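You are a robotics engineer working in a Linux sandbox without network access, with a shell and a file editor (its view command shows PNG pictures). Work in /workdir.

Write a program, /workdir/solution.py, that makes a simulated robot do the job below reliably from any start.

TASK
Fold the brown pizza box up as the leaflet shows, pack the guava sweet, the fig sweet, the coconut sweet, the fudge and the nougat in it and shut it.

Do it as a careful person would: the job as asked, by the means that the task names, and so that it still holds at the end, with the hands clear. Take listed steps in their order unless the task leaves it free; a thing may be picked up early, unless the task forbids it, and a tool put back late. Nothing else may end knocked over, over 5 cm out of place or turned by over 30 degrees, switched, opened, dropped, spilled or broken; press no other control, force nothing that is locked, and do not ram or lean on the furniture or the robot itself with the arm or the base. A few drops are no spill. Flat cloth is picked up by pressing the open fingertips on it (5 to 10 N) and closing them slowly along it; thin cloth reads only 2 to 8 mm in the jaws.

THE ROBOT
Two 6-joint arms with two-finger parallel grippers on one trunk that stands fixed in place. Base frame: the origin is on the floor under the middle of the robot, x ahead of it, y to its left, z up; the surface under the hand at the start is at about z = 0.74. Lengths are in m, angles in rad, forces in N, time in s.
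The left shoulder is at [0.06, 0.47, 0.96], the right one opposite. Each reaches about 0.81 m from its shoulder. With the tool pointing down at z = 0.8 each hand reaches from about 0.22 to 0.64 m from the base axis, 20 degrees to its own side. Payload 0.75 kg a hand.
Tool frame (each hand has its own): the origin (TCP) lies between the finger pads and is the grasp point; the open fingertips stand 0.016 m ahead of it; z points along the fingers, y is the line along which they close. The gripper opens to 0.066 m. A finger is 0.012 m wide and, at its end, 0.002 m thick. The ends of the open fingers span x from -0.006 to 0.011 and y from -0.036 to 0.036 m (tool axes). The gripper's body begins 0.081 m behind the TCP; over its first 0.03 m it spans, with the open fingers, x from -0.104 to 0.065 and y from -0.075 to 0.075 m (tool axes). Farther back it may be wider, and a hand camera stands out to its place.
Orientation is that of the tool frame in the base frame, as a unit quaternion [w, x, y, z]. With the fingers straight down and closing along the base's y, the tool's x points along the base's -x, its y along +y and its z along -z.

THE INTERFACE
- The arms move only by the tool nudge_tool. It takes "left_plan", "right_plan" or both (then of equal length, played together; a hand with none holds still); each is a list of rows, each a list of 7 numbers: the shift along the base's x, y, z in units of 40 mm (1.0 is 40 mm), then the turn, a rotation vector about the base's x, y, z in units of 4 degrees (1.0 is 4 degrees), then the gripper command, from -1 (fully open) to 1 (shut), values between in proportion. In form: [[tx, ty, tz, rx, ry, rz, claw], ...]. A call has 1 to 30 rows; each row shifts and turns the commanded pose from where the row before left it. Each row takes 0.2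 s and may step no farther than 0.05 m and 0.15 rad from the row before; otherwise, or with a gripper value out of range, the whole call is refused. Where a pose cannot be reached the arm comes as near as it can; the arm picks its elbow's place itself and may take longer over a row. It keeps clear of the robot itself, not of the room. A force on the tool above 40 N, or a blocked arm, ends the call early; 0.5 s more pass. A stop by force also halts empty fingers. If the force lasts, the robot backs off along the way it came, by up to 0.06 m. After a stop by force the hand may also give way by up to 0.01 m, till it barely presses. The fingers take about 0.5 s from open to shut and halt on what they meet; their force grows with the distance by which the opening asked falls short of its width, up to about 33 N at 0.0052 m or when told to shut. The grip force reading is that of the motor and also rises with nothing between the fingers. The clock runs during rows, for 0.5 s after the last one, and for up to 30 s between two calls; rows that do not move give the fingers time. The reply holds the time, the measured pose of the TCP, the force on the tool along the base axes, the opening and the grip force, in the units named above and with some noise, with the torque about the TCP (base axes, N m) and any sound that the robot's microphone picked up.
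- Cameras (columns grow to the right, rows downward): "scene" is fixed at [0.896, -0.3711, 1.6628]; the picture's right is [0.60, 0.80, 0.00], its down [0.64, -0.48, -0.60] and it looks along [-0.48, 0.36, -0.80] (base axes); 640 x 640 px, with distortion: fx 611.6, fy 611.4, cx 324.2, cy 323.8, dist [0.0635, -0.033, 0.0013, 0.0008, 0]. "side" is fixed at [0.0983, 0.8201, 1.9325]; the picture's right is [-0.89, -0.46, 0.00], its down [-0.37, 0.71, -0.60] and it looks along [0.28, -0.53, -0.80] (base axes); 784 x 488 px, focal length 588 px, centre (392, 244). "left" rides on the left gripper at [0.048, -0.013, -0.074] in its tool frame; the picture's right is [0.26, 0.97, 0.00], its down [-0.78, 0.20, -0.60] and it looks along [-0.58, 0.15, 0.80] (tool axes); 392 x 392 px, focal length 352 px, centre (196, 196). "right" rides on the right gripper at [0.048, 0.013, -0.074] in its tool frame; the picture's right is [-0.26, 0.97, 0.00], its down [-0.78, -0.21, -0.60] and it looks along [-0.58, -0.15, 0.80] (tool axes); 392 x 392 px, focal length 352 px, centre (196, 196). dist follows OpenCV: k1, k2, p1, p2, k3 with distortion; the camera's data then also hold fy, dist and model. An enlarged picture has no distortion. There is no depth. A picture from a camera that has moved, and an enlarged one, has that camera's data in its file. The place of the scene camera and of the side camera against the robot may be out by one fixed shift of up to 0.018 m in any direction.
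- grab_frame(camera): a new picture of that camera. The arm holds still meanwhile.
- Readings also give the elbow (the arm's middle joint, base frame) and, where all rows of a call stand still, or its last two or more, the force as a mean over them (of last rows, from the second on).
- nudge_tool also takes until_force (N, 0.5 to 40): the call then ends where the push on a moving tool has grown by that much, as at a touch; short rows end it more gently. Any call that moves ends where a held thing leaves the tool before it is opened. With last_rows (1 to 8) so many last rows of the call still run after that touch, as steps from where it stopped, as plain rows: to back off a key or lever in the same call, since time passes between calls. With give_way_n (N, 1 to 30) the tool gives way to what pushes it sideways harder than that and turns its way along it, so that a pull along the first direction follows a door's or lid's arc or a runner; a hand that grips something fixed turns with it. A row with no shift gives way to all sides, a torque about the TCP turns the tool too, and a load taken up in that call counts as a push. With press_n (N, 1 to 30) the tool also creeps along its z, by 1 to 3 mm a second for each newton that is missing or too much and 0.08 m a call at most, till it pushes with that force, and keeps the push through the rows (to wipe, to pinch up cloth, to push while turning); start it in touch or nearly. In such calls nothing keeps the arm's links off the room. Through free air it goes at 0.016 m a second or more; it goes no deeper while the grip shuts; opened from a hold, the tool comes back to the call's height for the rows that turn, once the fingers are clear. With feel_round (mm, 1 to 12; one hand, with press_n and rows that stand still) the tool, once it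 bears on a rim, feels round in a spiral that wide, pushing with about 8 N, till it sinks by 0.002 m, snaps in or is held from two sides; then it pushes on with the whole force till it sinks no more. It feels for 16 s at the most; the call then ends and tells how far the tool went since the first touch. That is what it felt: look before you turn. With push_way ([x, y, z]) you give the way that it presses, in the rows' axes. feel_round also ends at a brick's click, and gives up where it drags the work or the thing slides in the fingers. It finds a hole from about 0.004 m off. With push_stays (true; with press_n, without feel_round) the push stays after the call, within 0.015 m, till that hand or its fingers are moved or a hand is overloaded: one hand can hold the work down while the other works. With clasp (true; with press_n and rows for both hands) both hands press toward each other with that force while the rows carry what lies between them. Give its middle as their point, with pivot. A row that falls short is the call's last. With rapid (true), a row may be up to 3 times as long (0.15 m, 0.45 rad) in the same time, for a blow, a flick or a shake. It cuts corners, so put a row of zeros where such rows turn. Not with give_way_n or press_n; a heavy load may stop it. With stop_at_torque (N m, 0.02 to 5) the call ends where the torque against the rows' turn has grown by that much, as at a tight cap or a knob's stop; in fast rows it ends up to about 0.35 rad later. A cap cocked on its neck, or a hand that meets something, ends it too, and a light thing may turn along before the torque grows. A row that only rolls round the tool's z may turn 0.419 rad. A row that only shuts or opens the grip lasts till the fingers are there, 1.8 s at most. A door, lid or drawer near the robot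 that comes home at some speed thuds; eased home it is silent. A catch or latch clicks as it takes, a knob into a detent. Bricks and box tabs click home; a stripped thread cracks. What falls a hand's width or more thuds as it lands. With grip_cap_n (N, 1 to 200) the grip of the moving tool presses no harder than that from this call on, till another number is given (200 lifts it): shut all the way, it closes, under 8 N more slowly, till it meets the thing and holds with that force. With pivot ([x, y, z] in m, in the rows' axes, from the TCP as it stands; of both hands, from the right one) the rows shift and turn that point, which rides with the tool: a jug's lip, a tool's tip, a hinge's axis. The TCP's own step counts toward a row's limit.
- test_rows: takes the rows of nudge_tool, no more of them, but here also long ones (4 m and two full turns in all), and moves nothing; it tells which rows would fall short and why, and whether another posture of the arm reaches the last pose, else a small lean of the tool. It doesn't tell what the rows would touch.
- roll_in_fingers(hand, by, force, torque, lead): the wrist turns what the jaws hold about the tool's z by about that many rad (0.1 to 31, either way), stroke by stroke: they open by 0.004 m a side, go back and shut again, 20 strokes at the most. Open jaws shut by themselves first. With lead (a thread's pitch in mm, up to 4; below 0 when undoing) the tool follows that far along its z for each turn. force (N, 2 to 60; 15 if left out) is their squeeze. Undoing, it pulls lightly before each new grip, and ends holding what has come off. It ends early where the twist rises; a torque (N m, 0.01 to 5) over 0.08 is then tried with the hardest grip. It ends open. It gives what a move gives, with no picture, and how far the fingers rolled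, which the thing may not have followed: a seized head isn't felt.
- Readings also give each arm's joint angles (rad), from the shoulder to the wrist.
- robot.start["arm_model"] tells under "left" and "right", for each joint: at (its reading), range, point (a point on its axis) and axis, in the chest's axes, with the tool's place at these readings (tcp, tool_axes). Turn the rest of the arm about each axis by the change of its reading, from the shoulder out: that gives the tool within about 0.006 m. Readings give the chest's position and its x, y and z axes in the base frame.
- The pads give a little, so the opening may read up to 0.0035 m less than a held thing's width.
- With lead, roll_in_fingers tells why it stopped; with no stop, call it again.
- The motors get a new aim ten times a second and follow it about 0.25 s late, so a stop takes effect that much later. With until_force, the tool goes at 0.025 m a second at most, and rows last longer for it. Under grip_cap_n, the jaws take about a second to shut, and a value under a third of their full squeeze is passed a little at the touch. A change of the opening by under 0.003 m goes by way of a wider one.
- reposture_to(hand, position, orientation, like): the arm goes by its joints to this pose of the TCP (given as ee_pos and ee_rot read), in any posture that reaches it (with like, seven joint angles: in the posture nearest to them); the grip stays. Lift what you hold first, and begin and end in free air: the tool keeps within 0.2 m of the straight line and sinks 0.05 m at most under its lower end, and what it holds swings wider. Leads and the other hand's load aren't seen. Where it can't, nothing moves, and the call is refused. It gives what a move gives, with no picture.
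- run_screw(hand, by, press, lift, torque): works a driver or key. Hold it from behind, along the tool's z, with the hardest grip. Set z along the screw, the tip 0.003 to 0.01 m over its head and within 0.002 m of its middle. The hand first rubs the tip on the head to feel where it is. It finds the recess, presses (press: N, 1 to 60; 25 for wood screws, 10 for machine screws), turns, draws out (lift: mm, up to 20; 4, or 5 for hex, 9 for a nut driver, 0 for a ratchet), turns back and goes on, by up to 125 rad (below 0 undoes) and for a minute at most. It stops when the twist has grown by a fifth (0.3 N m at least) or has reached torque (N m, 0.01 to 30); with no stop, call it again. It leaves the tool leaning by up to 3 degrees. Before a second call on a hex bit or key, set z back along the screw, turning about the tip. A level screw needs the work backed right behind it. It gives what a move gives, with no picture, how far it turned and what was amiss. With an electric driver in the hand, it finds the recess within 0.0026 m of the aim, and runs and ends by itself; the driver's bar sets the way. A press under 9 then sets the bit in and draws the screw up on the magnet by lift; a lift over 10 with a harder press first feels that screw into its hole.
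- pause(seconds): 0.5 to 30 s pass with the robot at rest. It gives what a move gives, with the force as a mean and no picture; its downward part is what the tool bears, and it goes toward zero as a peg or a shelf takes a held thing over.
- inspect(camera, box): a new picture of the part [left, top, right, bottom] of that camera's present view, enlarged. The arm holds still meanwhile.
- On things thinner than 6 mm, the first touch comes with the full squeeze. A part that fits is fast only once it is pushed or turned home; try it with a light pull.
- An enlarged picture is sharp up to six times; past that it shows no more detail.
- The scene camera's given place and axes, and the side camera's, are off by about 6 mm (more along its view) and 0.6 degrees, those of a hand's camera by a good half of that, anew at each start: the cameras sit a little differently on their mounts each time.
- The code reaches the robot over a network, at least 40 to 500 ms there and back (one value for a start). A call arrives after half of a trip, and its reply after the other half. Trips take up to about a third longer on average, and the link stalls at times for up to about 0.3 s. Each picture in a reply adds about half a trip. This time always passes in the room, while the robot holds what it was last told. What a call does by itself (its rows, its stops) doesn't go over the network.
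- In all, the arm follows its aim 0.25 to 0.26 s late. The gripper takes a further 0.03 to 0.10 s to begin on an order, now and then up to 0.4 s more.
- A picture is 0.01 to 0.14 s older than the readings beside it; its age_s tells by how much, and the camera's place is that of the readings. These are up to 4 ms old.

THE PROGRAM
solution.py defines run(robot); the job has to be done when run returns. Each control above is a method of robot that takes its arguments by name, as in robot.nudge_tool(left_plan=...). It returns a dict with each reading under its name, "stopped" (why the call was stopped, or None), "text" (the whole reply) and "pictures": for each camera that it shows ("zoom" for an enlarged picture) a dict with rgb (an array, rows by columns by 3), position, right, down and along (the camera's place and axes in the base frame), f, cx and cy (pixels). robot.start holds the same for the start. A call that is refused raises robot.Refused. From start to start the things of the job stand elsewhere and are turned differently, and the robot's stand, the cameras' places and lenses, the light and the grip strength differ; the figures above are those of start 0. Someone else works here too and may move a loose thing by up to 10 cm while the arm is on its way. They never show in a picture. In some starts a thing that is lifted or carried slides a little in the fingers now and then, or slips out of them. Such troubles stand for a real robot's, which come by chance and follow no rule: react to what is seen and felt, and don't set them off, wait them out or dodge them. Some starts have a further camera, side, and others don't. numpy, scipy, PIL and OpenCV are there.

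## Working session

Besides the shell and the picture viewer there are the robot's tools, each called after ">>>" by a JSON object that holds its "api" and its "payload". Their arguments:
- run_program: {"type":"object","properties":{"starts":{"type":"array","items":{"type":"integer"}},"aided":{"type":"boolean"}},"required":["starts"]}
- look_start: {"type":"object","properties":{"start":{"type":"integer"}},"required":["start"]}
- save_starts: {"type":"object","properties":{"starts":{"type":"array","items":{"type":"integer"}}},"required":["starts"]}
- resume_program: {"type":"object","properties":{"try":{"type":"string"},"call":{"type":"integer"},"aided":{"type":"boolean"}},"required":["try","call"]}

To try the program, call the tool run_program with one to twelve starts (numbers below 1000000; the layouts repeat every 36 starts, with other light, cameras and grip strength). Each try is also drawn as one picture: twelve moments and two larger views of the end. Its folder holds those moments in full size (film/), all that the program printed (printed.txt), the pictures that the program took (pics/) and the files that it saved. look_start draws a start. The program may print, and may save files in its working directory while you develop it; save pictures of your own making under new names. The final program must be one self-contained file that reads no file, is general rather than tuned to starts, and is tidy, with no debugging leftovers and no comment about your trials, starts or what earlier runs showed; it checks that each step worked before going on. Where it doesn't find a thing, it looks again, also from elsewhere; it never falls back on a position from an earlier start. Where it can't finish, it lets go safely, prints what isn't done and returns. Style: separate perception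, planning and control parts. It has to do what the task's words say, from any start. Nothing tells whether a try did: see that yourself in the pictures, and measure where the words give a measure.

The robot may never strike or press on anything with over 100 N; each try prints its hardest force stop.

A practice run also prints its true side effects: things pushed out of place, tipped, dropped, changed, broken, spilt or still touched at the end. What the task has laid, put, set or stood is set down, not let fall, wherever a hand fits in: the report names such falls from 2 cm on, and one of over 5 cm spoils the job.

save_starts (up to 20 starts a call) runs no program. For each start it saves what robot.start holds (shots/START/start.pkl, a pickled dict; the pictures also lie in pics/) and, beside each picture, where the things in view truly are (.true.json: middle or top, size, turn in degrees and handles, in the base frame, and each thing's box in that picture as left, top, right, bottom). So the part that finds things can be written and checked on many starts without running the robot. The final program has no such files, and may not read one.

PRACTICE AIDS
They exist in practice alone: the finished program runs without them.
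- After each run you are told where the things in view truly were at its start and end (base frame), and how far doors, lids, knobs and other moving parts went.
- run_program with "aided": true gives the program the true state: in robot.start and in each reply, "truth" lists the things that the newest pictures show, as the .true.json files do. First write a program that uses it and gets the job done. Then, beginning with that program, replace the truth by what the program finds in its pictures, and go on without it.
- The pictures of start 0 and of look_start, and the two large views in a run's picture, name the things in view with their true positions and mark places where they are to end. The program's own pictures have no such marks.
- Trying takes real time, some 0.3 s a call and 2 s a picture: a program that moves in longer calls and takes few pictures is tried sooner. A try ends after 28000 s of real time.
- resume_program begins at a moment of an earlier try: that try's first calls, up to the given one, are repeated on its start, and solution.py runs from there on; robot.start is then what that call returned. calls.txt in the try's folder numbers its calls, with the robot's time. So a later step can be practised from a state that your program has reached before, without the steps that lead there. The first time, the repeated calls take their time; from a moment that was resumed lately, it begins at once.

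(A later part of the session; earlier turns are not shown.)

View /workdir/v/a.png

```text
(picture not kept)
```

```bash
cd /workdir; sed -n 1,200p src/f_job.py
```

```text
FULL_GRIP, SOFT_GRIP = 200, 5


class Job:
    """Folds the box, packs it and shuts it, and looks after each step whether it has worked."""

    def __init__(self, robot):
        self.robot, self.hands = robot, Hands(robot)
        self.arms, self.box, self.room, self.sweets, self.packed = self.hands.arms, None, None, {}, {}
        self.failed = {name: [] for name in SWEETS}
        self.folded = self.shut = False

    def run(self):
        self.survey()
        steps = leaflet(self.box) + [Pack(), ShutLid(self.box)]
        for index in range(len(steps) - 2):
            self.perform(steps[index:])
        self.folded = True
        self.pack(steps[-2:])
        self.perform(steps[-1:])
        self.shut = True

    def left_to_do(self):
        parts = {'fold the box': self.folded, 'click the tabs of the front wall home': 'click' in self.hands.heard,
                 **{'pack the ' + name: name in self.packed for name in SWEETS}, 'shut the box': self.shut}
        return [part for part, done in parts.items() if not done]

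    def perform(self, steps):
        """Repeats the first of these steps until the pictures show it done."""
        step = steps[0]
        work = {FoldFlap: self.fold_flap, TuckEar: self.tuck_ear, TrueWall: self.true_wall, RollFront: self.fold_front,
                ShutLid: self.shut_lid}[type(step)]
        margin = 0.0
        for _ in range(7):
            if step.done(self.box):
                return
            for earlier in step.to_check_again(self.box):
                self.overview(earlier, earlier.choices())
                self.perform([earlier] + steps)
            if not self.attempt(lambda: (self.make_ready(steps, margin), work(step))):
                margin += 0.004
            self.overview(step, step.choices())
        if not step.done(self.box):
            raise Unfinished(f'the {step.name} did not stay in place')

    def attempt(self, work):
        """Does some work; after a setback, frees the hands and tells so."""
        try:
            work()
            return True
        except Setback:
            self.hands.regain(0.04)
            return False

    # looking

    def views_from(self, poses, height):
        """A picture of each of these hands from its pose."""
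        for _ in range(3):
            goals = {self.arms[hand]: self.arms[hand].nearest(pose) for hand, pose in poses.items()}
            if self.attempt(lambda: self.hands.go(goals, height, grip_cap_n=FULL_GRIP)):
                break
        return [self.hands.view(self.arms[hand]) for hand in poses]

    def scan(self, aside=0.0):
        poses = zip(*(scan_poses(hand, aside) for hand in self.arms))
        return [view for pair in poses for view in self.views_from(dict(zip(self.arms, pair)), 0.2)]

    def survey(self):
        """Finds the blank, calibrates the arms on it, and then finds the sweets and the free table."""
        fixed = [Picture(data) for name, data in self.robot.start['pictures'].items() if name not in self.arms]
        for target, heading in (((0.38, 0), 90), ((0.44, 0), 60), ((0.33, 0), 75)):
            views = self.views_from({hand: looking_at(hand, np.r_[target, TABLE], 0.24, heading) for hand in self.arms}, 0.2)
            box = calibrate(views, find_box(views + fixed, Box(0.4, 0, TABLE, 0), np.arange(0, 360, 4) * DEG), (50, 35, 24))
            for pair in zip(*(survey_poses(box, hand) for hand in self.arms)):
                views += self.views_from(dict(zip(self.arms, pair)), 0)
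            self.box = calibrate(views, box, (60, 45, 30, 20, 13, 8, 5, 3, 3))
            for arm in self.arms.values():
                arm.goal = arm.pose()
            if share(views, self.box) > 0.6:
                break
            fixed = [Picture(self.robot.grab_frame(camera='scene')['pictures']['scene'])]
        else:
            raise Unfinished('the flat box was not found')
        scanned = self.scan()
        for name in SWEETS:
            sweet = find_sweet(scanned + views[:2], name, self.box) or find_sweet(views + fixed, name, self.box)
            if sweet:
                self.sweets[name] = sweet
            else:
                self.attempt(lambda: self.search(name))
        self.room = Room(Ground(scanned + views + fixed, self.box, self.sweets.values()),
                         {hand: arm.kinematics for hand, arm in self.arms.items()})

    def measured(self, views, choices=()):
        """The box as these pictures show it, searched for more widely if they do not bear out its last place."""
        box = measure(views, self.box, choices)
        if share(views, box) < 0.55:
            box = max(box, measure(views, self.box, choices, wide=True), key=lambda each: support(views, each))
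        return box

    def overview(self, step, choices=()):
        """Both hands look at the box from above its ends, and from higher up if it is not where it should be."""
        views = []
        for higher, lean in ((0, 5), (60, 0), (30, -8)):
            poses = {hand: watching(self.box, hand, 0, y, step.height + higher, lean)
                     for hand, y in zip(hands_for(self.box), (-60, step.watch))}
            views += self.views_from(poses, 0.8 * step.height * MM)
            box = self.measured(views, choices)
            if share(views, box) > 0.42:
                break
        self.box = box

    def look(self, arm, choices=(), higher=0.0):
        """A hand looks at the part of the box that it is about to touch or has just touched, and perhaps again from higher up."""
        views = [self.hands.view(arm)]
        if higher:
            views += self.views_from({arm.name: arm.goal.raised(higher)}, 0)
        for wide in (False, True)[:len(views)]:
            box = measure(views, self.box, choices, wide)
            found, expected = agreement(views, box)
            if found > (0.5 if wide else 0.3) * expected - 5:
                self.box = box
                return
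        raise Setback('the box is not where it was')

    def confirm(self, arm):
        """A hand makes sure that the box has not been moved, from where it sees too little to correct a few millimetres."""
        before = self.box
        self.look(arm)
        if np.linalg.norm(self.box.point(0, 0, 0) - before.point(0, 0, 0)) < 0.015:
            self.box = before

    def arrive(self, arm, pose, height):
        self.hands.go({arm: pose}, height, grip_cap_n=FULL_GRIP)
        self.hands.settle(arm)

    def approach(self, arm, pose, height=0.07):
        self.arrive(arm, pose, height)
        self.look(arm)

    def expect(self, degrees):
        self.box = self.box.changed({name: angle * DEG for name, angle in degrees.items()})

    # placing the box

    def make_ready(self, steps, margin):
        """Drags the box to where the hands can do the next step, with the sweets out of its way."""
        for tries in range(6 if lid_angle(self.box) < 10 else 0):
            goal = self.room.place_for(steps, self.box, margin)
            blocking = [name for name, sweet in self.sweets.items()
                        if in_the_way(sweet, self.box, goal or self.box) and len(self.failed[name]) < 4]
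            if blocking and not self.packed:
                for name in blocking:
                    self.park(name)
                self.overview(steps[0])
            if goal is None:
                return
            self.drag(goal, 7 + 1.5 * tries)
            self.overview(steps[0])

    def drag(self, goal, push):
        """Both hands press on the card and slide it over the table."""
        spots = {self.arms[hand]: spot for hand, spot in self.room.drag_spots(self.box, goal).items()}
        way = goal.point(0, 0, 0) - self.box.point(0, 0, 0)
        count = 2 + int(np.linalg.norm(way) / 0.01 + abs(goal['yaw'] - self.box['yaw']) / 0.05)
        x, y, _ = goal.point(0, 0, 0) + way * min(0.2, 0.007 / (np.linalg.norm(way) + 1e-6))
        paths = {arm: [holding(each, arm.name, *spot, 0.05, push) for each in on_the_way(self.box, goal.changed(dict(x=x, y=y)), count)]
                 for arm, spot in spots.items()}
        self.hands.go({arm: path[0].raised(0.007) for arm, path in paths.items()}, wait=0)
        self.hands.play({arm: through(arm.goal, [path[0].raised(0.003), path[0]], 0.02) for arm, path in paths.items()})
        sunk = {arm: UP * np.clip((arm.goal.tip - arm.pose().tip)[2], 0, 0.0015) for arm in paths}
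        self.hands.play({arm: [pose.but(tip=pose.tip - sunk[arm], push=pose.push + unit(pose.tip - before.tip + 1e-9) * 0.6 * push)
                               for before, pose in zip(path, path[1:])] for arm, path in paths.items()}, wait=0)
        self.box = goal
        for _ in range(2):
            lags = {arm: (path[-1].tip - arm.pose().tip) * [1, 1, 0] for arm, path in paths.items()}
            if max(np.linalg.norm(lag) for lag in lags.values()) > 0.003:
                self.hands.play({arm: through(arm.goal, [arm.goal.but(tip=arm.goal.tip + lag)], 0.005)
                                 for arm, lag in lags.items()}, wait=0)

    def hold(self, step):
        """The other hand presses the card on the table."""
        arm, pose = self.arms[step.holder], holding(self.box, step.holder, *step.hold)
        self.hands.play({arm: arm.way_to(pose.raised(0.007), 0.085) + through(pose.raised(0.007), [pose.raised(0.002), pose])})

    # folding

    def pinch(self, arm, flap, tilt, roll, firmer):
        """Pinches a flap's edge up; gives the change of tilt that the jaws' reading calls for."""
        self.approach(arm, Pinch(self.box, flap, arm.name, tilt).open(7))
        pinch = Pinch(self.box, flap, arm.name, tilt)
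        self.hands.move(arm, pinch.open(3), pinch.open(-0.5, 14), wait=0)
        self.hands.play({arm: [pinch.open(-0.5, 14, 0)]}, grip_cap_n=10, wait=0)
        least = max(arm.opening - 0.005, (flap.width + 1) * MM)
        if arm.opening > least:
            self.hands.play({arm: pinch.levelling(arm.opening)}, wait=0)
        edge_missed, tip_slid = arm.opening < (flap.width - 12) * MM, arm.opening <= least
```

```bash
cd /workdir; cat S.sh mk.sh; ls exp src; cat exp/e21.py; ls /tmp/*.py; sed -n 200,395p src/f_job.py
```

```text
S="src/a_base.py src/b_box.py src/c_vision.py src/d_plan.py src/d_steps.py src/e_control.py src/f_job.py"; D="$S exp/dev.py exp/watch.py exp/trace.py"
#!/bin/bash
cat "$@" > /workdir/solution.py; python3 -c "import ast;ast.parse(open('/workdir/solution.py').read())"; date
exp:
ctl0.py
ctl1.py
dev.py
e1.py
e10.py
e11.py
e12.py
e13.py
e14.py
e15.py
e16.py
e17.py
e18.py
e19.py
e2.py
e20.py
e21.py
e22.py
e23.py
e24.py
e25.py
e26.py
e27.py
e28.py
e3.py
e4.py
e5.py
e6.py
e7.py
e8.py
e9.py
job.py
ops.py
trace.py
watch.py

src:
a_base.py
b_box.py
c_vision.py
d_plan.py
d_steps.py
e_control.py
f_job.py
g_main.py
@guarded
def main(robot):
    global JOB
    JOB=Job(robot)
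    try: JOB.run()
    except (Unfinished,Setback) as e: log('STOPPED',repr(e))
    JOB.clear_hands(); log('END',stamp(),JOB.left_to_do())
/tmp/a.py
/tmp/b1.py
/tmp/b2.py
/tmp/b3.py
/tmp/b4.py
/tmp/b5.py
/tmp/c1.py
/tmp/c2.py
/tmp/c3.py
/tmp/e.py
/tmp/ed.py
/tmp/ed1.py
/tmp/ed2.py
/tmp/ed3.py
/tmp/ed4.py
/tmp/ed5.py
/tmp/ed6.py
/tmp/fin.py
/tmp/nou.py
/tmp/nou2.py
/tmp/nou3.py
/tmp/nou4.py
/tmp/raw.py
/tmp/replay.py
/tmp/solution_056.py
/tmp/sub.py
/tmp/surv.py
/tmp/t.py
/tmp/t2.py
/tmp/t3.py
/tmp/unused.py
/tmp/v1.py
        edge_missed, tip_slid = arm.opening < (flap.width - 12) * MM, arm.opening <= least
        if not tip_slid:
            push = np.clip(720 / np.linalg.norm(arm.force), 18, 27) + firmer
            self.hands.play({arm: pinch.rolling(arm.opening, roll, push)}, wait=0, grip_cap_n=16)
        last, gap = arm.goal, min(OPEN, arm.opening + 0.005)
        self.hands.play({arm: [last.but(push=last.push / 2), last.raised(0.003).but(gap=gap), last.raised(0.02).but(gap=gap)]}, wait=0)
        self.hands.move(arm, pinch.open(45), grip_cap_n=FULL_GRIP)
        return -0.5 if edge_missed else 0.35 if tip_slid else 0.0

    def lift_edge(self, arm, flap, roll, height):
        """Pinches a flap until its edge stays high enough above the table for a finger to get at it."""
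        tilt, firmer = -2.9 if flap.width > 50 else -3.3, 0
        for tries in range(7):
            if flap.edge(self.box)[1] > (height if tries < 3 else min(height, 7)):
                return
            if tries == 6:
                raise Setback('the edge stays down')
            gripped = False
            try:
                change = self.pinch(arm, flap, tilt, roll, firmer)
                tilt, gripped = np.clip(tilt + change, -4.3, -2.2), not change
            except Slip:
                tilt -= 0.2
                self.hands.regain(0.04)
            except Overload:
                firmer = max(firmer - 3, -6)
                self.hands.regain(0.04)
            self.look(arm, [angles_of(flap.last, -2, 22)], 0.07)
            if gripped and flap.edge(self.box)[1] < 3:
                firmer = min(firmer + 4, 8)

    def fold_flap(self, step):
        arm = self.arms[step.hand]
        self.lift_edge(arm, step.lift, 27, 9)
        now = min(self.box[step.name] / DEG, 88)

        def start():
            pose = step.path(self.box, [now], now)[0]
            return pose.raised(0.001).but(tip=pose.tip + self.box.way(*step.flap.out, 0) * 0.006 + UP * 0.001)

        self.hands.go({arm: start().raised(0.05)}, 0.07, wait=0)
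        self.hold(step)
        self.hands.move(arm, start())
        self.hands.settle(arm)
        self.look(arm)
        path, rest = step.path(self.box, between(now, step.goal, 7), now), set_after(step.goal)
        path.append(path[-1].but(push=path[-1].push + unit(path[-1].push) * step.extra))
        self.hands.play({arm: [start(), path[0]] + path}, wait=step.dwell)
        back = step.path(self.box, between(step.goal, max(now, rest - 10), 20), rest)
        self.expect({step.name: rest + 5})
        step.least -= 1
        self.hands.play({arm: back + through(back[-1], [back[-1].raised(0.04)])}, wait=0)

    def tuck_ear(self, step):
        arm, now = self.arms[step.hand], self.box[step.name] / DEG
        angles = between(min(now - 18, 60), step.goal, 10)
        self.hold(step)
        self.approach(arm, ear_path(self.box, step.name, arm.name, angles[:1], now)[0])
        self.hands.play({arm: ear_path(self.box, step.name, arm.name, angles, now)}, wait=5)
        back = ear_path(self.box, step.name, arm.name, between(step.goal, 68, 20), set_after(step.goal))
        self.expect({step.name: 88})
        self.hands.play({arm: back + through(back[-1], [back[-1].raised(0.05)])}, wait=0)

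    def true_wall(self, step):
        arm, aim = self.arms[step.hand], step.next_aim(self.box)
        self.hold(step)
        self.approach(arm, wall_pose(self.box, step.name, arm.name, aim, 48).raised(0.02))
        wide = wall_pose(self.box, step.name, arm.name, aim, 48)
        self.hands.move(arm, wide, step=0.01)
        self.hands.settle(arm)
        self.expect({step.name: step.BEST})
        self.hands.persist(arm, [wide.but(gap=gap * MM) for gap in (36, 24, 16, 10, 4, 4, 4, 4, 14, 30, 30)])
        self.hands.move(arm, arm.goal.raised(0.04), wait=0)

    def fold_front(self, step):
        if not step.rolled_in(self.box):
            self.roll_front(step)
        if step.rolled_in(self.box):
            self.press_front_down(step)

    def roll_front(self, step):
        arm, hands = self.arms[step.hand], self.hands
        if self.box['front wall'] < 8 * DEG:
            self.lift_edge(arm, step.lift, 31, 6)
        hands.go({arm: watching(self.box, arm.name, 0, -160, 90, 22)}, 0.11, wait=0)
        self.hold(step)
        self.confirm(arm)
        if self.box['front wall'] < 38 * DEG:
            self.raise_front(arm)
        else:
            start = (gather_path(self.box, arm.name) if step.top_folded else wipe_path(self.box, arm.name, CREASING))[0]
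            self.arrive(arm, start.but(tip=start.tip + self.box.way(0, -0.03, 0.012)), 0.11)
            self.confirm(arm)
        if step.top_folded:
            path = gather_path(self.box, arm.name)
            hands.persist(arm, through(arm.goal, path[:1], 0.008) + path[1:])
        if step.top_folded or self.catch_ears(arm):
            self.fold_in(arm)
            step.top_folded = 0.006 < arm.opening < 0.016
            if step.top_folded:
                self.seat_tabs(arm)
        if 'click' in hands.heard:
            self.expect(dict.fromkeys(FRONT + ('left side', 'right side', 'left front ear', 'right front ear'), 90))
        else:
            self.leave_front(arm)

    def raise_front(self, arm):
        self.arrive(arm, raise_front_path(self.box, arm.name)[0].raised(0.012), 0.11)
        self.confirm(arm)
        path = raise_front_path(self.box, arm.name)
        self.hands.move(arm, path[0], step=0.008)
        self.hands.settle(arm)
        self.hands.play({arm: path[1:]}, wait=0)
        self.expect({'front wall': 46})
        start = wipe_path(self.box, arm.name, CREASING)[0]
        self.hands.move(arm, start.but(tip=start.tip + self.box.way(0, -0.012, 0.012)), step=0.012)

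    def catch_ears(self, arm):
        """Creases the wall's top and presses the strip down, easing off whenever it lands on the ears; tells whether it got past them."""
        path = wipe_path(self.box, arm.name, CREASING)
        way_in = through(arm.goal, path[:1], 0.008) + path[1:]
        for inwards in (0, -3, 3, -6):
            path = catch_path(self.box, arm.name, inwards)
            way_in = way_in or [pose.but(push=pose.push / 2) for pose in path[-2::-2]] + [path[0].raised(0.002)] * 3
            self.hands.persist(arm, way_in + path + path[-1:])
            if arm.pose().tip[2] < path[-1].tip[2] + 0.005:
                return True
            way_in = []
        return False

    def fold_in(self, arm):
        """Wipes the inner wall down and shuts the jaws on the two walls."""
        path = wipe_path(self.box, arm.name, FOLDING)
        self.hands.persist(arm, through(arm.goal, path[:1], 0.004) + path[1:]
                           + through(path[-1], [astride(self.box, arm.name, -99, 7, ASTRIDE, 0, 5)], 0.004))
        self.hands.persist(arm, [astride(self.box, arm.name, -98.5, 6, gap, 0, 3) for gap in (27, 20, 13)]
                           + [pinching_front(self.box, arm.name, 6, 2)] * 2)

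    def seat_tabs(self, arm):
        """The shut jaws stroke the two walls down until the tabs click into their slots."""
        hands, stroke = self.hands, partial(pinching_front, self.box, arm.name)
        for squeeze in (9, 12, 14, 14):
            if 'click' in hands.heard:
                break
            hands.persist(arm, through(arm.goal, [stroke(18, -8)], 0.004), grip_cap_n=4)
            down = [stroke(18, 0), stroke(16, 2 * squeeze), stroke(8, 2 * squeeze)]
            hands.persist(arm, down[:1] * 2 + through(down[0], down[1:], 0.003), grip_cap_n=squeeze)
        letting_go = through(arm.goal, [stroke(10, 0)], 0.004) + [astride(self.box, arm.name, -108, 10, 30, 0)] * 4
        self.attempt(lambda: hands.persist(arm, letting_go))

    def leave_front(self, arm):
        """The open hand leaves a strip that is not fast by the way that it springs back."""
        low = self.box.local(arm.goal.tip)[2] < 20
        places = ((-108, 10, 30, 0), (-122, 14, 66, 12), (-145, 26, 66, 32)) if low else ((-160, 40, 32, 32),)
        self.hands.move(arm, *(astride(self.box, arm.name, *place) for place in places + ((-160, 80, 66, 32),)), step=0.01, wait=0)

    def press_front_down(self, step):
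        arm, holder = self.arms[step.hand], self.arms[step.holder]
        on_top = Pose.at(self.box.point(0, -91.5, 52), leaning(self.box, arm.name, (0, 0), (1, 0)), 0.06, push=16)
        step.presses_left -= 1
        self.hands.go({holder: watching(self.box, holder.name, 0, step.watch)}, wait=0)
        self.approach(arm, on_top.raised(0.012), 0.075)
        on_top = on_top.but(tip=self.box.point(0, -91.5, 52))
        self.hands.move(arm, on_top.raised(0.003), on_top, step=0.006)
        if 'click' in self.hands.heard:
            step.presses_left = 0

    def lift_lid(self, step):
        """Raises the lid by its flap, so that its end stays high enough for the fingers to get behind it."""
        arm, now = self.arms[step.hand], lid_angle(self.box)
        self.approach(arm, lid_lift_path(self.box, arm.name, [now])[0].but(gap=0.03).backed(0.035), 0.1)
        up, down = (lid_lift_path(self.box, arm.name, angles) for angles in (between(now, 70, 4), between(70, 26, 8)))
        self.hands.move(arm, up[0].but(gap=0.03), step=0.012)
        self.hands.play({arm: up[:1]}, grip_cap_n=10)
        self.hands.persist(arm, up + up[-1:] * 12 + down)
        free = arm.goal.but(gap=0.04)
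        self.hands.play({arm: [free] * 3 + through(free, [free.backed(0.04)], 0.015)}, grip_cap_n=FULL_GRIP, wait=0)
        self.box = lid_at(self.box, 18)

    def back_front(self, step):
        arm, stop = self.arms[step.holder], backing(self.box, step.holder)
        self.arrive(arm, stop.backed(0.02), 0.1)
        self.hands.move(arm, stop, step=0.01)

    def swing_lid(self, step):
        """One hand pushes the lid nearly shut and lets it spring back, so that it stays about upright."""
        arm, now = self.arms[step.hand], lid_angle(self.box)
        path = lid_swing_path(self.box, arm.name, np.r_[between(now - 4, step.AJAR, 5), [step.AJAR] * 4, between(step.AJAR, 75, 12)])
        first, last = (pose.but(tip=pose.tip + self.box.way(0, 0.03, 0), push=NO_PUSH) for pose in (path[0], path[-1]))
        self.back_front(step)
        self.arrive(arm, first, first.tip[2] - TABLE + 0.08)
        self.box = self.box.changed(lid_state(50, 28))
        self.hands.play({arm: through(first, path[:1], 0.01) + path + through(path[-1], [last, last.raised(0.03)])}, wait=0)

    def hold_ajar(self, step):
        """The open rear hand brings the lid down until it is ajar; gives the way by which that hand came."""
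```

```bash
cd /workdir; sed -n 190,242p src/d_plan.py; sed -n 1,60p src/d_steps.py; cat vis.py
```

```text
    """The jaws astride the top of a side wall, where it is when it stands at this angle."""
    flap = Flap(name, -40)
    return Pose.at(flap.at(box, 43 * np.cos(degrees * DEG), 39), leaning(box, hand, (0, -12), flap.out), gap * MM)


def lid_angle(box):
    return (box['back wall'] + box['lid']) / DEG


def lid_state(back, lid):
    """The creases of the back wall, the lid and its flap, which stands square once it is inside the box."""
    return {'back wall': back * DEG, 'lid': lid * DEG, 'lid flap': (90 if back + lid > 172 else FLAP_REST) * DEG}


def lid_at(box, degrees):
    """The box with its back wall and lid raised by these degrees in all, shared as their creases give."""
    back = np.interp(degrees, [0, 20, 130, 150, 180], [0, 18, 76, 88, 90])
    return box.changed(lid_state(back, degrees - back))


def lid_lift_path(box, hand, angles):
    """The fingers hold the lid's flap and raise the lid by it; the flap gives where the wrist can follow no farther."""
    path = []
    for degrees in angles:
        lean = np.clip(90 - degrees - FLAP_REST, -48, 32)
        state = lid_at(box, degrees).changed({'lid flap': (90 - degrees - lean) * DEG})
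        tip = state.place([NAMES.index('lid flap')], np.array([[0, 348, 0]]) * MM)[0]
        path.append(Pose(tip, leaning(box, hand, (0, lean), (0, 1)), 0.0))
    return path


def lid_swing_path(box, hand, angles):
    """The shut fingers push the lid up and over from behind; they rub towards its end, which draws the back wall upright."""
    return [against(lid_at(box, degrees), 'lid', (0, np.interp(degrees, [20, 45, 150], [316, 298, 308])),
                    leaning(box, hand, (0, np.interp(degrees, [15, 40], [38, 45])), (1, 0)), force=1.0) for degrees in angles]


def backing(box, hand):
    """The shut fingers against the outside of the front wall, which keep the box from sliding."""
    return against(box, 'front wall', (0, -126), leaning(box, hand, (0, -40), (0, 1)))


def fork_pose(box, hand, degrees):
    """The inner finger bears on the lid near its crease, and the outer one comes to stand behind the back wall."""
    state = lid_at(box, degrees)
    spots = np.array([(0, 136.5, -1.5), (0, 205, -1.5)]) * MM
    wall, lid = box.local(state.place([NAMES.index('back wall'), NAMES.index('lid')], spots))
    axes = leaning(box, hand, (0, min(np.arctan2(lid[2] - wall[2], wall[1] - lid[1]) / DEG, 52)), (0, 1))
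    return against(state, 'lid', (0, 205), axes, OPEN, (finger_on(axes, box.way(0, -1, 0)),), np.interp(degrees, [90, 150], [0, 2.5]))


FLAP_GOAL = 110
FLAP_REST = set_after(FLAP_GOAL)


class Step:
    """One step of the leaflet: when it is done, which creases it may change, and the poses it needs room for."""

    watch, height = 170, 150

    def choices(self):
        return []

    def to_check_again(self, box):
        """Earlier steps that may be the reason why this one has failed."""
        return []

    def spots(self):
        """The places of the box (mm) that need the table under them."""
        return [(x, y) for x in (-92, 92) for y in (-60, 60)]


class FoldFlap(Step):
    """A side wall, a wing or the lid's flap is lifted and bent over.

    Walls and wings are bent so far that they stay upright. The flap keeps some spring, since that holds the lid shut."""

    def __init__(self, box, name):
        front, rear = hands_for(box)
        self.name, out = name, PANELS[name][2][0]
        if name.endswith('side'):
            far = box.way(out, 0, 0)[0] > 0
            self.hand, self.holder, self.hold, self.lean = front, rear, (-45 * out, 25, 35, 0.0, 20), -20
            self.lift, self.flap = Flap(name, -55 if far else -30), Flap(name, -20)
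            self.goal, self.extra, self.dwell, self.least = 150, 3 if far else 6, 28, 80
        else:
            self.hand, self.holder, self.hold, self.lean = rear, front, (0, 165, -28, 0.0, 18), 20 * abs(out)
            self.lift, self.flap, self.watch = Flap(name, 255 * abs(out)), Flap(name, 280 * abs(out)), 250
            self.goal, self.extra, self.dwell, self.least = (168, 2, 20, 93) if out else (FLAP_GOAL, 0, 4, 48)

    def done(self, box):
        return box[self.name] > self.least * DEG

    def choices(self):
        ears = [name for name in with_children(self.name) if name != self.name]
        return [angles_of(self.name, -2, 112)] + [angles_of(name, -50, 10) for name in ears]

    def path(self, box, angles, rest):
        out = box.way(*self.flap.out, 0)
        return bend_path(box, self.flap, rolled(leaning(box, self.hand, (0, self.lean), self.flap.out), out, -3), angles, rest)

    def poses(self, box):
        pinch = Pinch(box, self.lift, self.hand, -3.3)
        work = [pinch.open(0), pinch.closed(27, 0.055, 0, 0)] + self.path(box, [15, 90, self.goal], 0)
        return [(self.hand, pose) for pose in work] + [(self.holder, holding(box, self.holder, *self.hold))]

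    def spots(self):
        return super().spots() + [tuple(self.lift.crease)]


class TuckEar(Step):
    """An ear of a side wall is swept inwards."""

"""loads stored hand pictures as views"""
import os,glob,time; os.makedirs('/tmp/fake',exist_ok=True); os.chdir('/tmp/fake')
for f in('a_base','b_box','c_vision','d_plan','d_steps','e_control','f_job'): exec(open('/workdir/src/%s.py'%f).read())
import pickle
np.set_printoptions(precision=1,suppress=True,linewidth=200)
def load(run,lo=0,hi=10**6):
    k=int(run.split('start')[1]); start=pickle.load(open(f'/workdir/shots/{k%36}/start.pkl','rb')); arms={h:Arm(h,start) for h in('left','right')}; out=[]
    for s in pickle.load(open(f'/workdir/runs/{run}/shots.pkl','rb')):
        if 'box' not in s or 'cal' not in s or not lo<=s['n']<=hi: continue
        h=list(s['pics'])[0]; d=dict(s['pics'][h]); d['rgb']=cv2.imdecode(d['rgb'],1); a=arms[h]; a.read(s['reply'])
        c=Calibration(a.kinematics); c.values=s['cal'][h]; v=HandView(d,c,a.q,a.opening); v.n=s['n']; v.hand=h
        if out and out[-1]['n']==s['n']-1 and out[-1]['tag']==s['tag'].strip(): out[-1]['views'].append(v); out[-1]['n']=s['n']; out[-1]['truth']=s['truth']
        else: out.append(dict(n=s['n'],tag=s['tag'].strip(),views=[v],box=Box(0,0,0,0).changed(s['box']),prior=Box(0,0,0,0).changed(s['prior']),truth=s['truth']))
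    return out
def draw(v,box,reach=4):
    im=cv2.resize(np.clip(v.rgb-4,0,255).astype(np.uint8)[...,::-1],None,fx=2,fy=2); e=Edges(v,box,reach)
    for uv,n,o,f in zip(e.uv,e.normal,e.offset,e.found): cv2.circle(im,tuple(np.round((uv-n*o)*2+.5).astype(int)),2,(0,255,0) if f and abs(o)<2.4 else (0,0,255),-1)
    return im
def sheet(ims,cols,size,name='/workdir/v/a.png'):
    ims=[cv2.resize(i,(size,size),interpolation=cv2.INTER_AREA) for i in ims]; ims+=[ims[0]*0]*(-len(ims)%cols)
    cv2.imwrite(name,np.vstack([np.hstack(ims[i:i+cols]) for i in range(0,len(ims),cols)]))
```

```bash
cd /workdir; cat exp/dev.py; echo ------; cat exp/watch.py; echo ------; cat exp/trace.py; echo -----; cat exp/e27.py exp/e28.py; echo ----; sed -n 500,545p runs/056_start149/calls.txt | tr '\n' ';'
```

```text
import pickle, copy, re
SEEN=set()
FAKE=False
LOG=open('log.txt','w')
def log(*a):
    print(*a,file=LOG); LOG.flush()
np.set_printoptions(precision=1,suppress=True,linewidth=200)
def freeze(o,memo):
    if id(o) in memo: return memo[id(o)]
    if isinstance(o,Spy): return ('SPY',)
    if isinstance(o,np.ndarray) and o.size>50000: return o
    if type(o).__module__==Spy.__module__ and hasattr(o,'__dict__'):
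        r=memo[id(o)]={'CLASS':type(o).__name__}; r.update({k:freeze(v,memo) for k,v in vars(o).items()}); return r
    if isinstance(o,dict): return {k:freeze(v,memo) for k,v in o.items()}
    if isinstance(o,(list,tuple)): return type(o)(freeze(v,memo) for v in o)
    return copy.deepcopy(o)
def thaw(o,memo,spy):
    if id(o) in memo: return memo[id(o)]
    if isinstance(o,tuple) and len(o)==1 and isinstance(o[0],str) and o[0]=='SPY': return spy
    if isinstance(o,dict) and 'CLASS' in o:
        c=globals()[o['CLASS']]; r=memo[id(o)]=c.__new__(c); r.__dict__.update({k:thaw(v,memo,spy) for k,v in o.items() if k!='CLASS'}); return r
    if isinstance(o,dict): return {k:thaw(v,memo,spy) for k,v in o.items()}
    if isinstance(o,(list,tuple)): return type(o)(thaw(v,memo,spy) for v in o)
    return o
class Spy:
    """counts calls, keeps truth and pictures"""
    def __init__(s,robot):
        s.robot=robot; s.start=robot.start; s.Refused=robot.Refused; s.n=0; s.truth={}; s.fresh={}; s.states={}; s.shots=[]; s.r=robot.start; s.note(robot.start)
        s.cams={k:{a:b for a,b in v.items() if a!='rgb'} for k,v in robot.start.get('pictures',{}).items()}
    def note(s,r):
        for t in r.get('truth',[]): s.truth[t['name'].replace('brown pizza ','').replace('box ','')]=t
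    def __getattr__(s,name):
        def call(**kw):
            r=getattr(s.robot,name)(**kw); s.n+=1; s.note(r)
            if 'left_ee_pos' in r: s.r=r
            for l in r['text'].split('\n'):
                if l.strip() and not l.startswith(('time:','left_','right_','chest ','left joints','right joints')) and name!='test_rows':
                    key=re.sub(r'[-\d.]+','',l)[:60]
                    if not FAKE and any(w in l for w in('sound','click','thud','hear','fell','reach')) or (key not in SEEN and not any(w in l for w in('taken','times; it','stopped in','stops so'))): log('  TEXT #%d'%s.n,l[:200])
                    SEEN.add(key)
            if r.get('stopped'): log('  STOP #%d'%s.n,r['stopped'][11:85])
            if r.get('pictures'): s.shots.append(dict(n=s.n,reply={k:v for k,v in s.r.items() if k not in('pictures','truth','text')},pics={k:dict(v,rgb=cv2.imencode('.png',v['rgb'])[1]) for k,v in r['pictures'].items()},truth=dict(s.truth)))
            return r
        return call
    def tell(s,tag=''):
        b=s.truth.get('box',{'centre':[0,0,0]}); r=s.r
        log(tag,'#%d'%s.n,'t%.0f'%r['time'],np.array(b.get('centre'))*1000,b.get('yaw'),b.get('tilt') or '',{k:v['now'] for k,v in s.truth.items() if abs(v.get('now',0))>1.5},
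            'F',*[np.array(r[h+'_ft_force']) for h in('left','right')],'gap %.1f %.1f'%(r['left_finger_gap']*1000,r['right_finger_gap']*1000))
    def zoom(s,X,half=0.13,cam='scene'):
        p=s.cams[cam]; d=np.array(X)-p['position']; z=d@p['along']
        u=p['cx']+p['f']*(d@p['right'])/z; v=p['cy']+p['f']*(d@p['down'])/z; h=p['f']*half/z
        s.inspect(camera=cam,box=[int(u-h),int(v-h),int(u+h),int(v+h)])
    def mark(s,tag,job):
        s.states[s.n]=dict(job=freeze(job,{}),truth=dict(s.truth),cams=s.cams); log('MARK',tag,s.n)
    def resume(s,run,n):
        st=pickle.load(open('/workdir/runs/%s/state.pkl'%run,'rb'))[n]; s.n=n; s.truth=st['truth']; s.cams=st['cams']; return thaw(st['job'],{},s)
    def save(s):
        pickle.dump(s.states,open('state.pkl','wb')); pickle.dump(s.shots,open('shots.pkl','wb'))
def run(robot):
    global SPY
    SPY=Spy(robot)
    try: main(SPY)
    finally: SPY.save()
------


def ang(name): return SPY.truth.get(name,{'now':0})['now']
def angs(*names): return '/'.join('%.0f'%ang(n) for n in names)
def short(n): return ''.join(w[0] for w in n.split()).upper() if ' ' in n else n
OFFSET=np.zeros(2)
def box_line(j):
    T=SPY.truth.get('box'); b=j.box
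    if T is None or FAKE: return 'at %.0f,%.0f,%.0f'%(b['x']*1000,b['y']*1000,b['yaw']/DEG)
    e=(np.array([b['x'],b['y']])-T['centre'][:2]-OFFSET)*1000
    return 'at %.0f,%.0f,%.0f err %.0f,%.0f,%.0f'%(b['x']*1000,b['y']*1000,b['yaw']/DEG,*e,(b['yaw']/DEG-T['yaw']+180)%360-180)
def hinges(j,names): return ' '.join('%s %.0f(%.0f)'%(short(n),j.box[n]/DEG,ang(n)) for n in names)
def wrap(cls,name,after):
    f=getattr(cls,name)
    def g(s,*a,**k):
        r=f(s,*a,**k); after(s,r,*a,**k); return r
    setattr(cls,name,g)
def stamp(): return '#%d t%.0f'%(SPY.n,SPY.r['time'])
def keep(j,tag,n):
    for sh in [x for x in SPY.shots if set(x['pics'])&{'left','right'}][-n:]: sh.update(box=j.box.values,prior=j.box.values,tag=tag,cal={k:a.calibration.values for k,a in j.arms.items()})
_view=Hands.view
def view(s,arm):
    v=_view(s,arm); global LAST; LAST=(LAST+[v])[-2:]
    if JOB.box is not None: keep(JOB,'view',1)
    return v
LAST=[]; Hands.view=view
def after_overview(j,r,step,choices=()):
    if SPY.r['time']>LIMIT: raise Unfinished('too long')
    if isinstance(step,ShutLid): lid_line(j,'seen')
    keep(j,'overview',2); log(' ov',stamp(),box_line(j),'sh%.2f'%share(LAST,j.box),hinges(j,dict.fromkeys(n for w in choices for n in w[0])))
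def after_look(j,r,arm,choices=(),higher=0):
    keep(j,'look',2 if higher else 1)
    if choices: log('  look',hinges(j,dict.fromkeys(n for w in choices for n in w[0])))
def sweet_line(s):
    T=SPY.truth.get(s.name); t='%s %.0f,%.0f,%.0f h%.0f'%(s.name[:3],*s.foot[:2]*1000,s.yaw/DEG%180,s.size[2]*1000)
    return t+(' err %.0f,%.0f,%.0f'%(*(s.foot[:2]-T['centre'][:2]-OFFSET)*1000,(s.yaw/DEG-T['yaw']+90)%180-90) if T and not FAKE else '')
def after_survey(j,r):
    global OFFSET
    log('SURVEY',stamp(),box_line(j))
    if 'box' in SPY.truth: OFFSET=np.array([j.box['x'],j.box['y']])-SPY.truth['box']['centre'][:2]
    log('  ',' | '.join(map(sweet_line,j.sweets.values()))); SPY.mark('survey',j)
wrap(Job,'overview',after_overview); wrap(Job,'look',after_look); wrap(Job,'survey',after_survey)
wrap(Job,'perform',lambda j,r,steps: (SPY.mark(type(steps[0]).__name__[:4]+' '+steps[0].name,j)))
wrap(Job,'pack',lambda j,r,steps: SPY.mark('packed',j))
wrap(Job,"drag",lambda j,r,goal,*a,**k: log(' drag to',box_line(j)))
wrap(Job,'sight',lambda j,g,name: log(' sight',stamp(),sweet_line(j.sweets[name]),g.hand[0],g.across,g.tilt,'flip'*g.flip))
wrap(Job,'carry',lambda j,r,name,g,p: log(' put',sweet_line(j.sweets[name]),'unseen' if j.sweets[name] is p else 'off %.0f'%(np.linalg.norm(j.sweets[name].foot-p.foot)*1000)))
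wrap(Job,'search',lambda j,r,name: log(' searched',sweet_line(j.sweets[name])))
wrap(Job,'roll_front',lambda j,r,s: log(' rolled',angs(*FRONT)))
def attempt(s,work):
    try: work(); return True
    except Setback as e:
        import traceback; log(' SETBACK',stamp(),str(e)[:60],[f.name for f in traceback.extract_tb(e.__traceback__)][2:-2])
        if FAKE and not isinstance(e,Slip): SPY.bad=getattr(SPY,'__dict__').get('bad',0)+1
        s.hands.regain(0.04); return False
Job.attempt=attempt
def guarded(f):
    def main(robot):
        try: f(robot)
        except Exception as e:
            import traceback; log('CRASH',repr(e)[:200],[(f.name,f.lineno) for f in traceback.extract_tb(e.__traceback__)][-5:])
            if FAKE: raise
    return main
def resume(robot,run,n):
    global JOB,OFFSET
    JOB=j=robot.resume(run,n); j.arms=j.hands.arms; T=robot.truth.get('box')
    if T: OFFSET=np.array([j.box['x'],j.box['y']])-T['centre'][:2]
    return j
LIMIT=1450
def lid_line(j,tag):
    if FAKE: return
    SPY.zoom(j.box.point(0,20,50),0.2); T=SPY.truth
    log('  LID',tag,stamp(),angs('back wall','lid','lid flap','left lid wing','right lid wing'),'lid@',j.box.local(np.array(T['lid']['centre'])+np.r_[OFFSET,0]).round()[1:],box_line(j),'fl%.0f'%(j.box['lid flap']/DEG))
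for n in('swing_lid','tuck_flap','press_lid','lift_lid','hold_ajar'): wrap(Job,n,lambda j,r,s,n=n: lid_line(j,n[:5]))
_play=Hands.play
def play(s,paths,*a,**k):
    _play(s,paths,*a,**k)
    import sys; f=sys._getframe(1); names=(f.f_code.co_name,f.f_back.f_code.co_name)
    if not FAKE and 'tuck_flap' in names and names[0] not in('settle',): log('   tuck',SPY.n,angs('back wall','lid','lid flap'),'y%.0f'%(JOB.box.local(np.array(SPY.truth['box']['centre'])+np.r_[OFFSET,0])[1]),*[JOB.box.local(x.pose().tip).round()[1:] for x in paths])
Hands.play=play
def auto(robot,cands):
    cam=list(robot.start['pictures'])[0]; p=np.array(robot.start['pictures'][cam]['position'])
    for run,n in cands:
        for s in pickle.load(open('/workdir/runs/%s/shots.pkl'%run,'rb')):
            if s['n']==n and cam in s['pics'] and np.abs(np.array(s['pics'][cam]['position'])-p).max()<1e-3: log('RESUME',run,n); return run,resume(robot,run,n)
    if FAKE: return cands[0][0],resume(robot,*cands[0])
def tips(a):
    p=a.pose(); return [JOB.box.local(p.tip+p.axes[:,1]*f*p.gap/2).round(1) for f in(-1,1)]
TRACE={}
_send=Hands.send
def send(s,plans,**k):
    import traceback
    names=[f.name for f in traceback.extract_stack()]; hit=[n for n in TRACE if n in names and 'settle' not in names and 'go' not in names and 'hold' not in names]
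    try: _send(s,plans,**k)
    finally:
        if hit and not FAKE:
            T=SPY.truth['box']; d=JOB.box.local(np.array(T['centre'])+np.r_[OFFSET,0])[:2].round(1)
            for a in list(plans)[-1:]: log('   ',SPY.n,angs(*TRACE[hit[0]]),'d',d,'g%.1f'%(a.opening*1000),'f%.0f'%a.grip,*tips(a),'F',(a.force@turn(UP*JOB.box['yaw'])).round())
Hands.send=send
_tuck_path=tuck_path
def tuck_path(box,hand):
    log('   ajar',box_line(JOB),hinges(JOB,('back wall','lid','lid flap')),'sh%.2f'%share(LAST[-1:],box)); keep(JOB,'ajar',1); return _tuck_path(box,hand)
_rolling=Pinch.rolling
def rolling(s,gap,last,push):
    if not FAKE: log('   roll F%.0f push %.0f'%(max(np.linalg.norm(a.force) for a in JOB.arms.values()),push))
    return _rolling(s,gap,last,push)
Pinch.rolling=rolling
_measured=Job.measured
def measured(j,views,choices=()):
    b=_measured(j,views,choices)
    if len(views)==1: keep(j,'sentry',1); log('   sentry',SPY.n,(j.box.local(b.point(0,0,0))[:2]).round(1),'%.1f'%((b['yaw']-j.box['yaw'])/DEG),'sh %.2f/%.2f'%(share(views,b),share(views,j.box)))
    return b
Job.measured=measured
------
def send(s,plans,**k):
    import traceback
    names=[f.name for f in traceback.extract_stack()]
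    if 'catch_ears' in names and CHUNK and not FAKE:
        count=max(len(r) for r in plans.values()); cuts=[0]+[c for c in (range(count-CHUNK*3,count,CHUNK)) if c>0]+[count]
        for i,e in zip(cuts,cuts[1:]):
            try: _send(s,{a:r[i:e] or [[0.0]*6+r[-1][6:]] for a,r in plans.items()},**k)
            finally: line(e)
    else:
        try: _send(s,plans,**k)
        finally:
            if 'roll_front' in names and not FAKE and not set(names)&{'lift_edge','hold','settle','go'}: line(names[names.index('roll_front')+1][:5])
def line(i):
    T=SPY.truth['box']; d=JOB.box.local(np.array(T['centre'])+np.r_[OFFSET,0])[:2].round(1); f,r=(JOB.arms[h] for h in hands_for(JOB.box)); R=turn(UP*JOB.box['yaw'])
    log('   ',SPY.n,i,angs(*FRONT,'left side','right side','left front ear','right front ear'),'d',d,'g%.1f'%(f.opening*1000),*[t[1:] for t in tips(f)],'F',(f.force@R).round(),'dz%.1f'%((f.pose().tip-f.goal.tip)[2]*1000))
Hands.send=send
CHUNK=0
-----
TRACE['fold_flap']=('left side','right side','left lid wing','right lid wing','lid flap')
_send2=Hands.send
def send(s,plans,**k):
    import traceback
    names=[f.name for f in traceback.extract_stack()]
    try: _send2(s,plans,**k)
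    finally:
        if 'drag' in names and 'go' not in names and not FAKE:
            log('    drag',SPY.n,*[(a.name[0],(a.pose().tip*1000).round(1),((a.pose().tip-a.goal.tip)*1000).round(1),a.force.round()) for a in s.arms.values()])
Hands.send=send
----
500 1063.8 s nudge_tool;501 1065.1 s nudge_tool;502 1067.9 s nudge_tool;503 1068.0 s grab_frame;504 1070.6 s nudge_tool;505 1072.0 s nudge_tool;506 1073.4 s nudge_tool;507 1080.1 s nudge_tool;508 1085.2 s nudge_tool;509 1087.6 s nudge_tool;510 1091.4 s nudge_tool;511 1096.7 s nudge_tool;512 1096.8 s grab_frame;513 1097.0 s grab_frame;514 1108.3 s nudge_tool;515 1109.7 s nudge_tool;516 1111.2 s nudge_tool;517 1113.0 s nudge_tool;518 1118.4 s nudge_tool;519 1119.9 s nudge_tool;520 1121.3 s nudge_tool;521 1126.6 s nudge_tool;522 1129.4 s nudge_tool;523 1129.5 s grab_frame;524 1132.1 s nudge_tool;525 1133.5 s nudge_tool;526 1140.2 s nudge_tool;527 1145.2 s nudge_tool;528 1147.7 s nudge_tool;529 1150.5 s nudge_tool;530 1155.6 s nudge_tool;531 1155.7 s grab_frame;532 1155.9 s grab_frame;533 1166.9 s nudge_tool;534 1168.3 s nudge_tool;535 1169.7 s nudge_tool;536 1171.6 s nudge_tool;537 1177.1 s nudge_tool;538 1178.5 s nudge_tool;539 1179.9 s nudge_tool;540 1185.2 s nudge_tool;541 1188.0 s nudge_tool;542 1188.1 s grab_frame;543 1190.7 s nudge_tool;544 1192.1 s nudge_tool;545 1193.5 s nudge_tool;
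```

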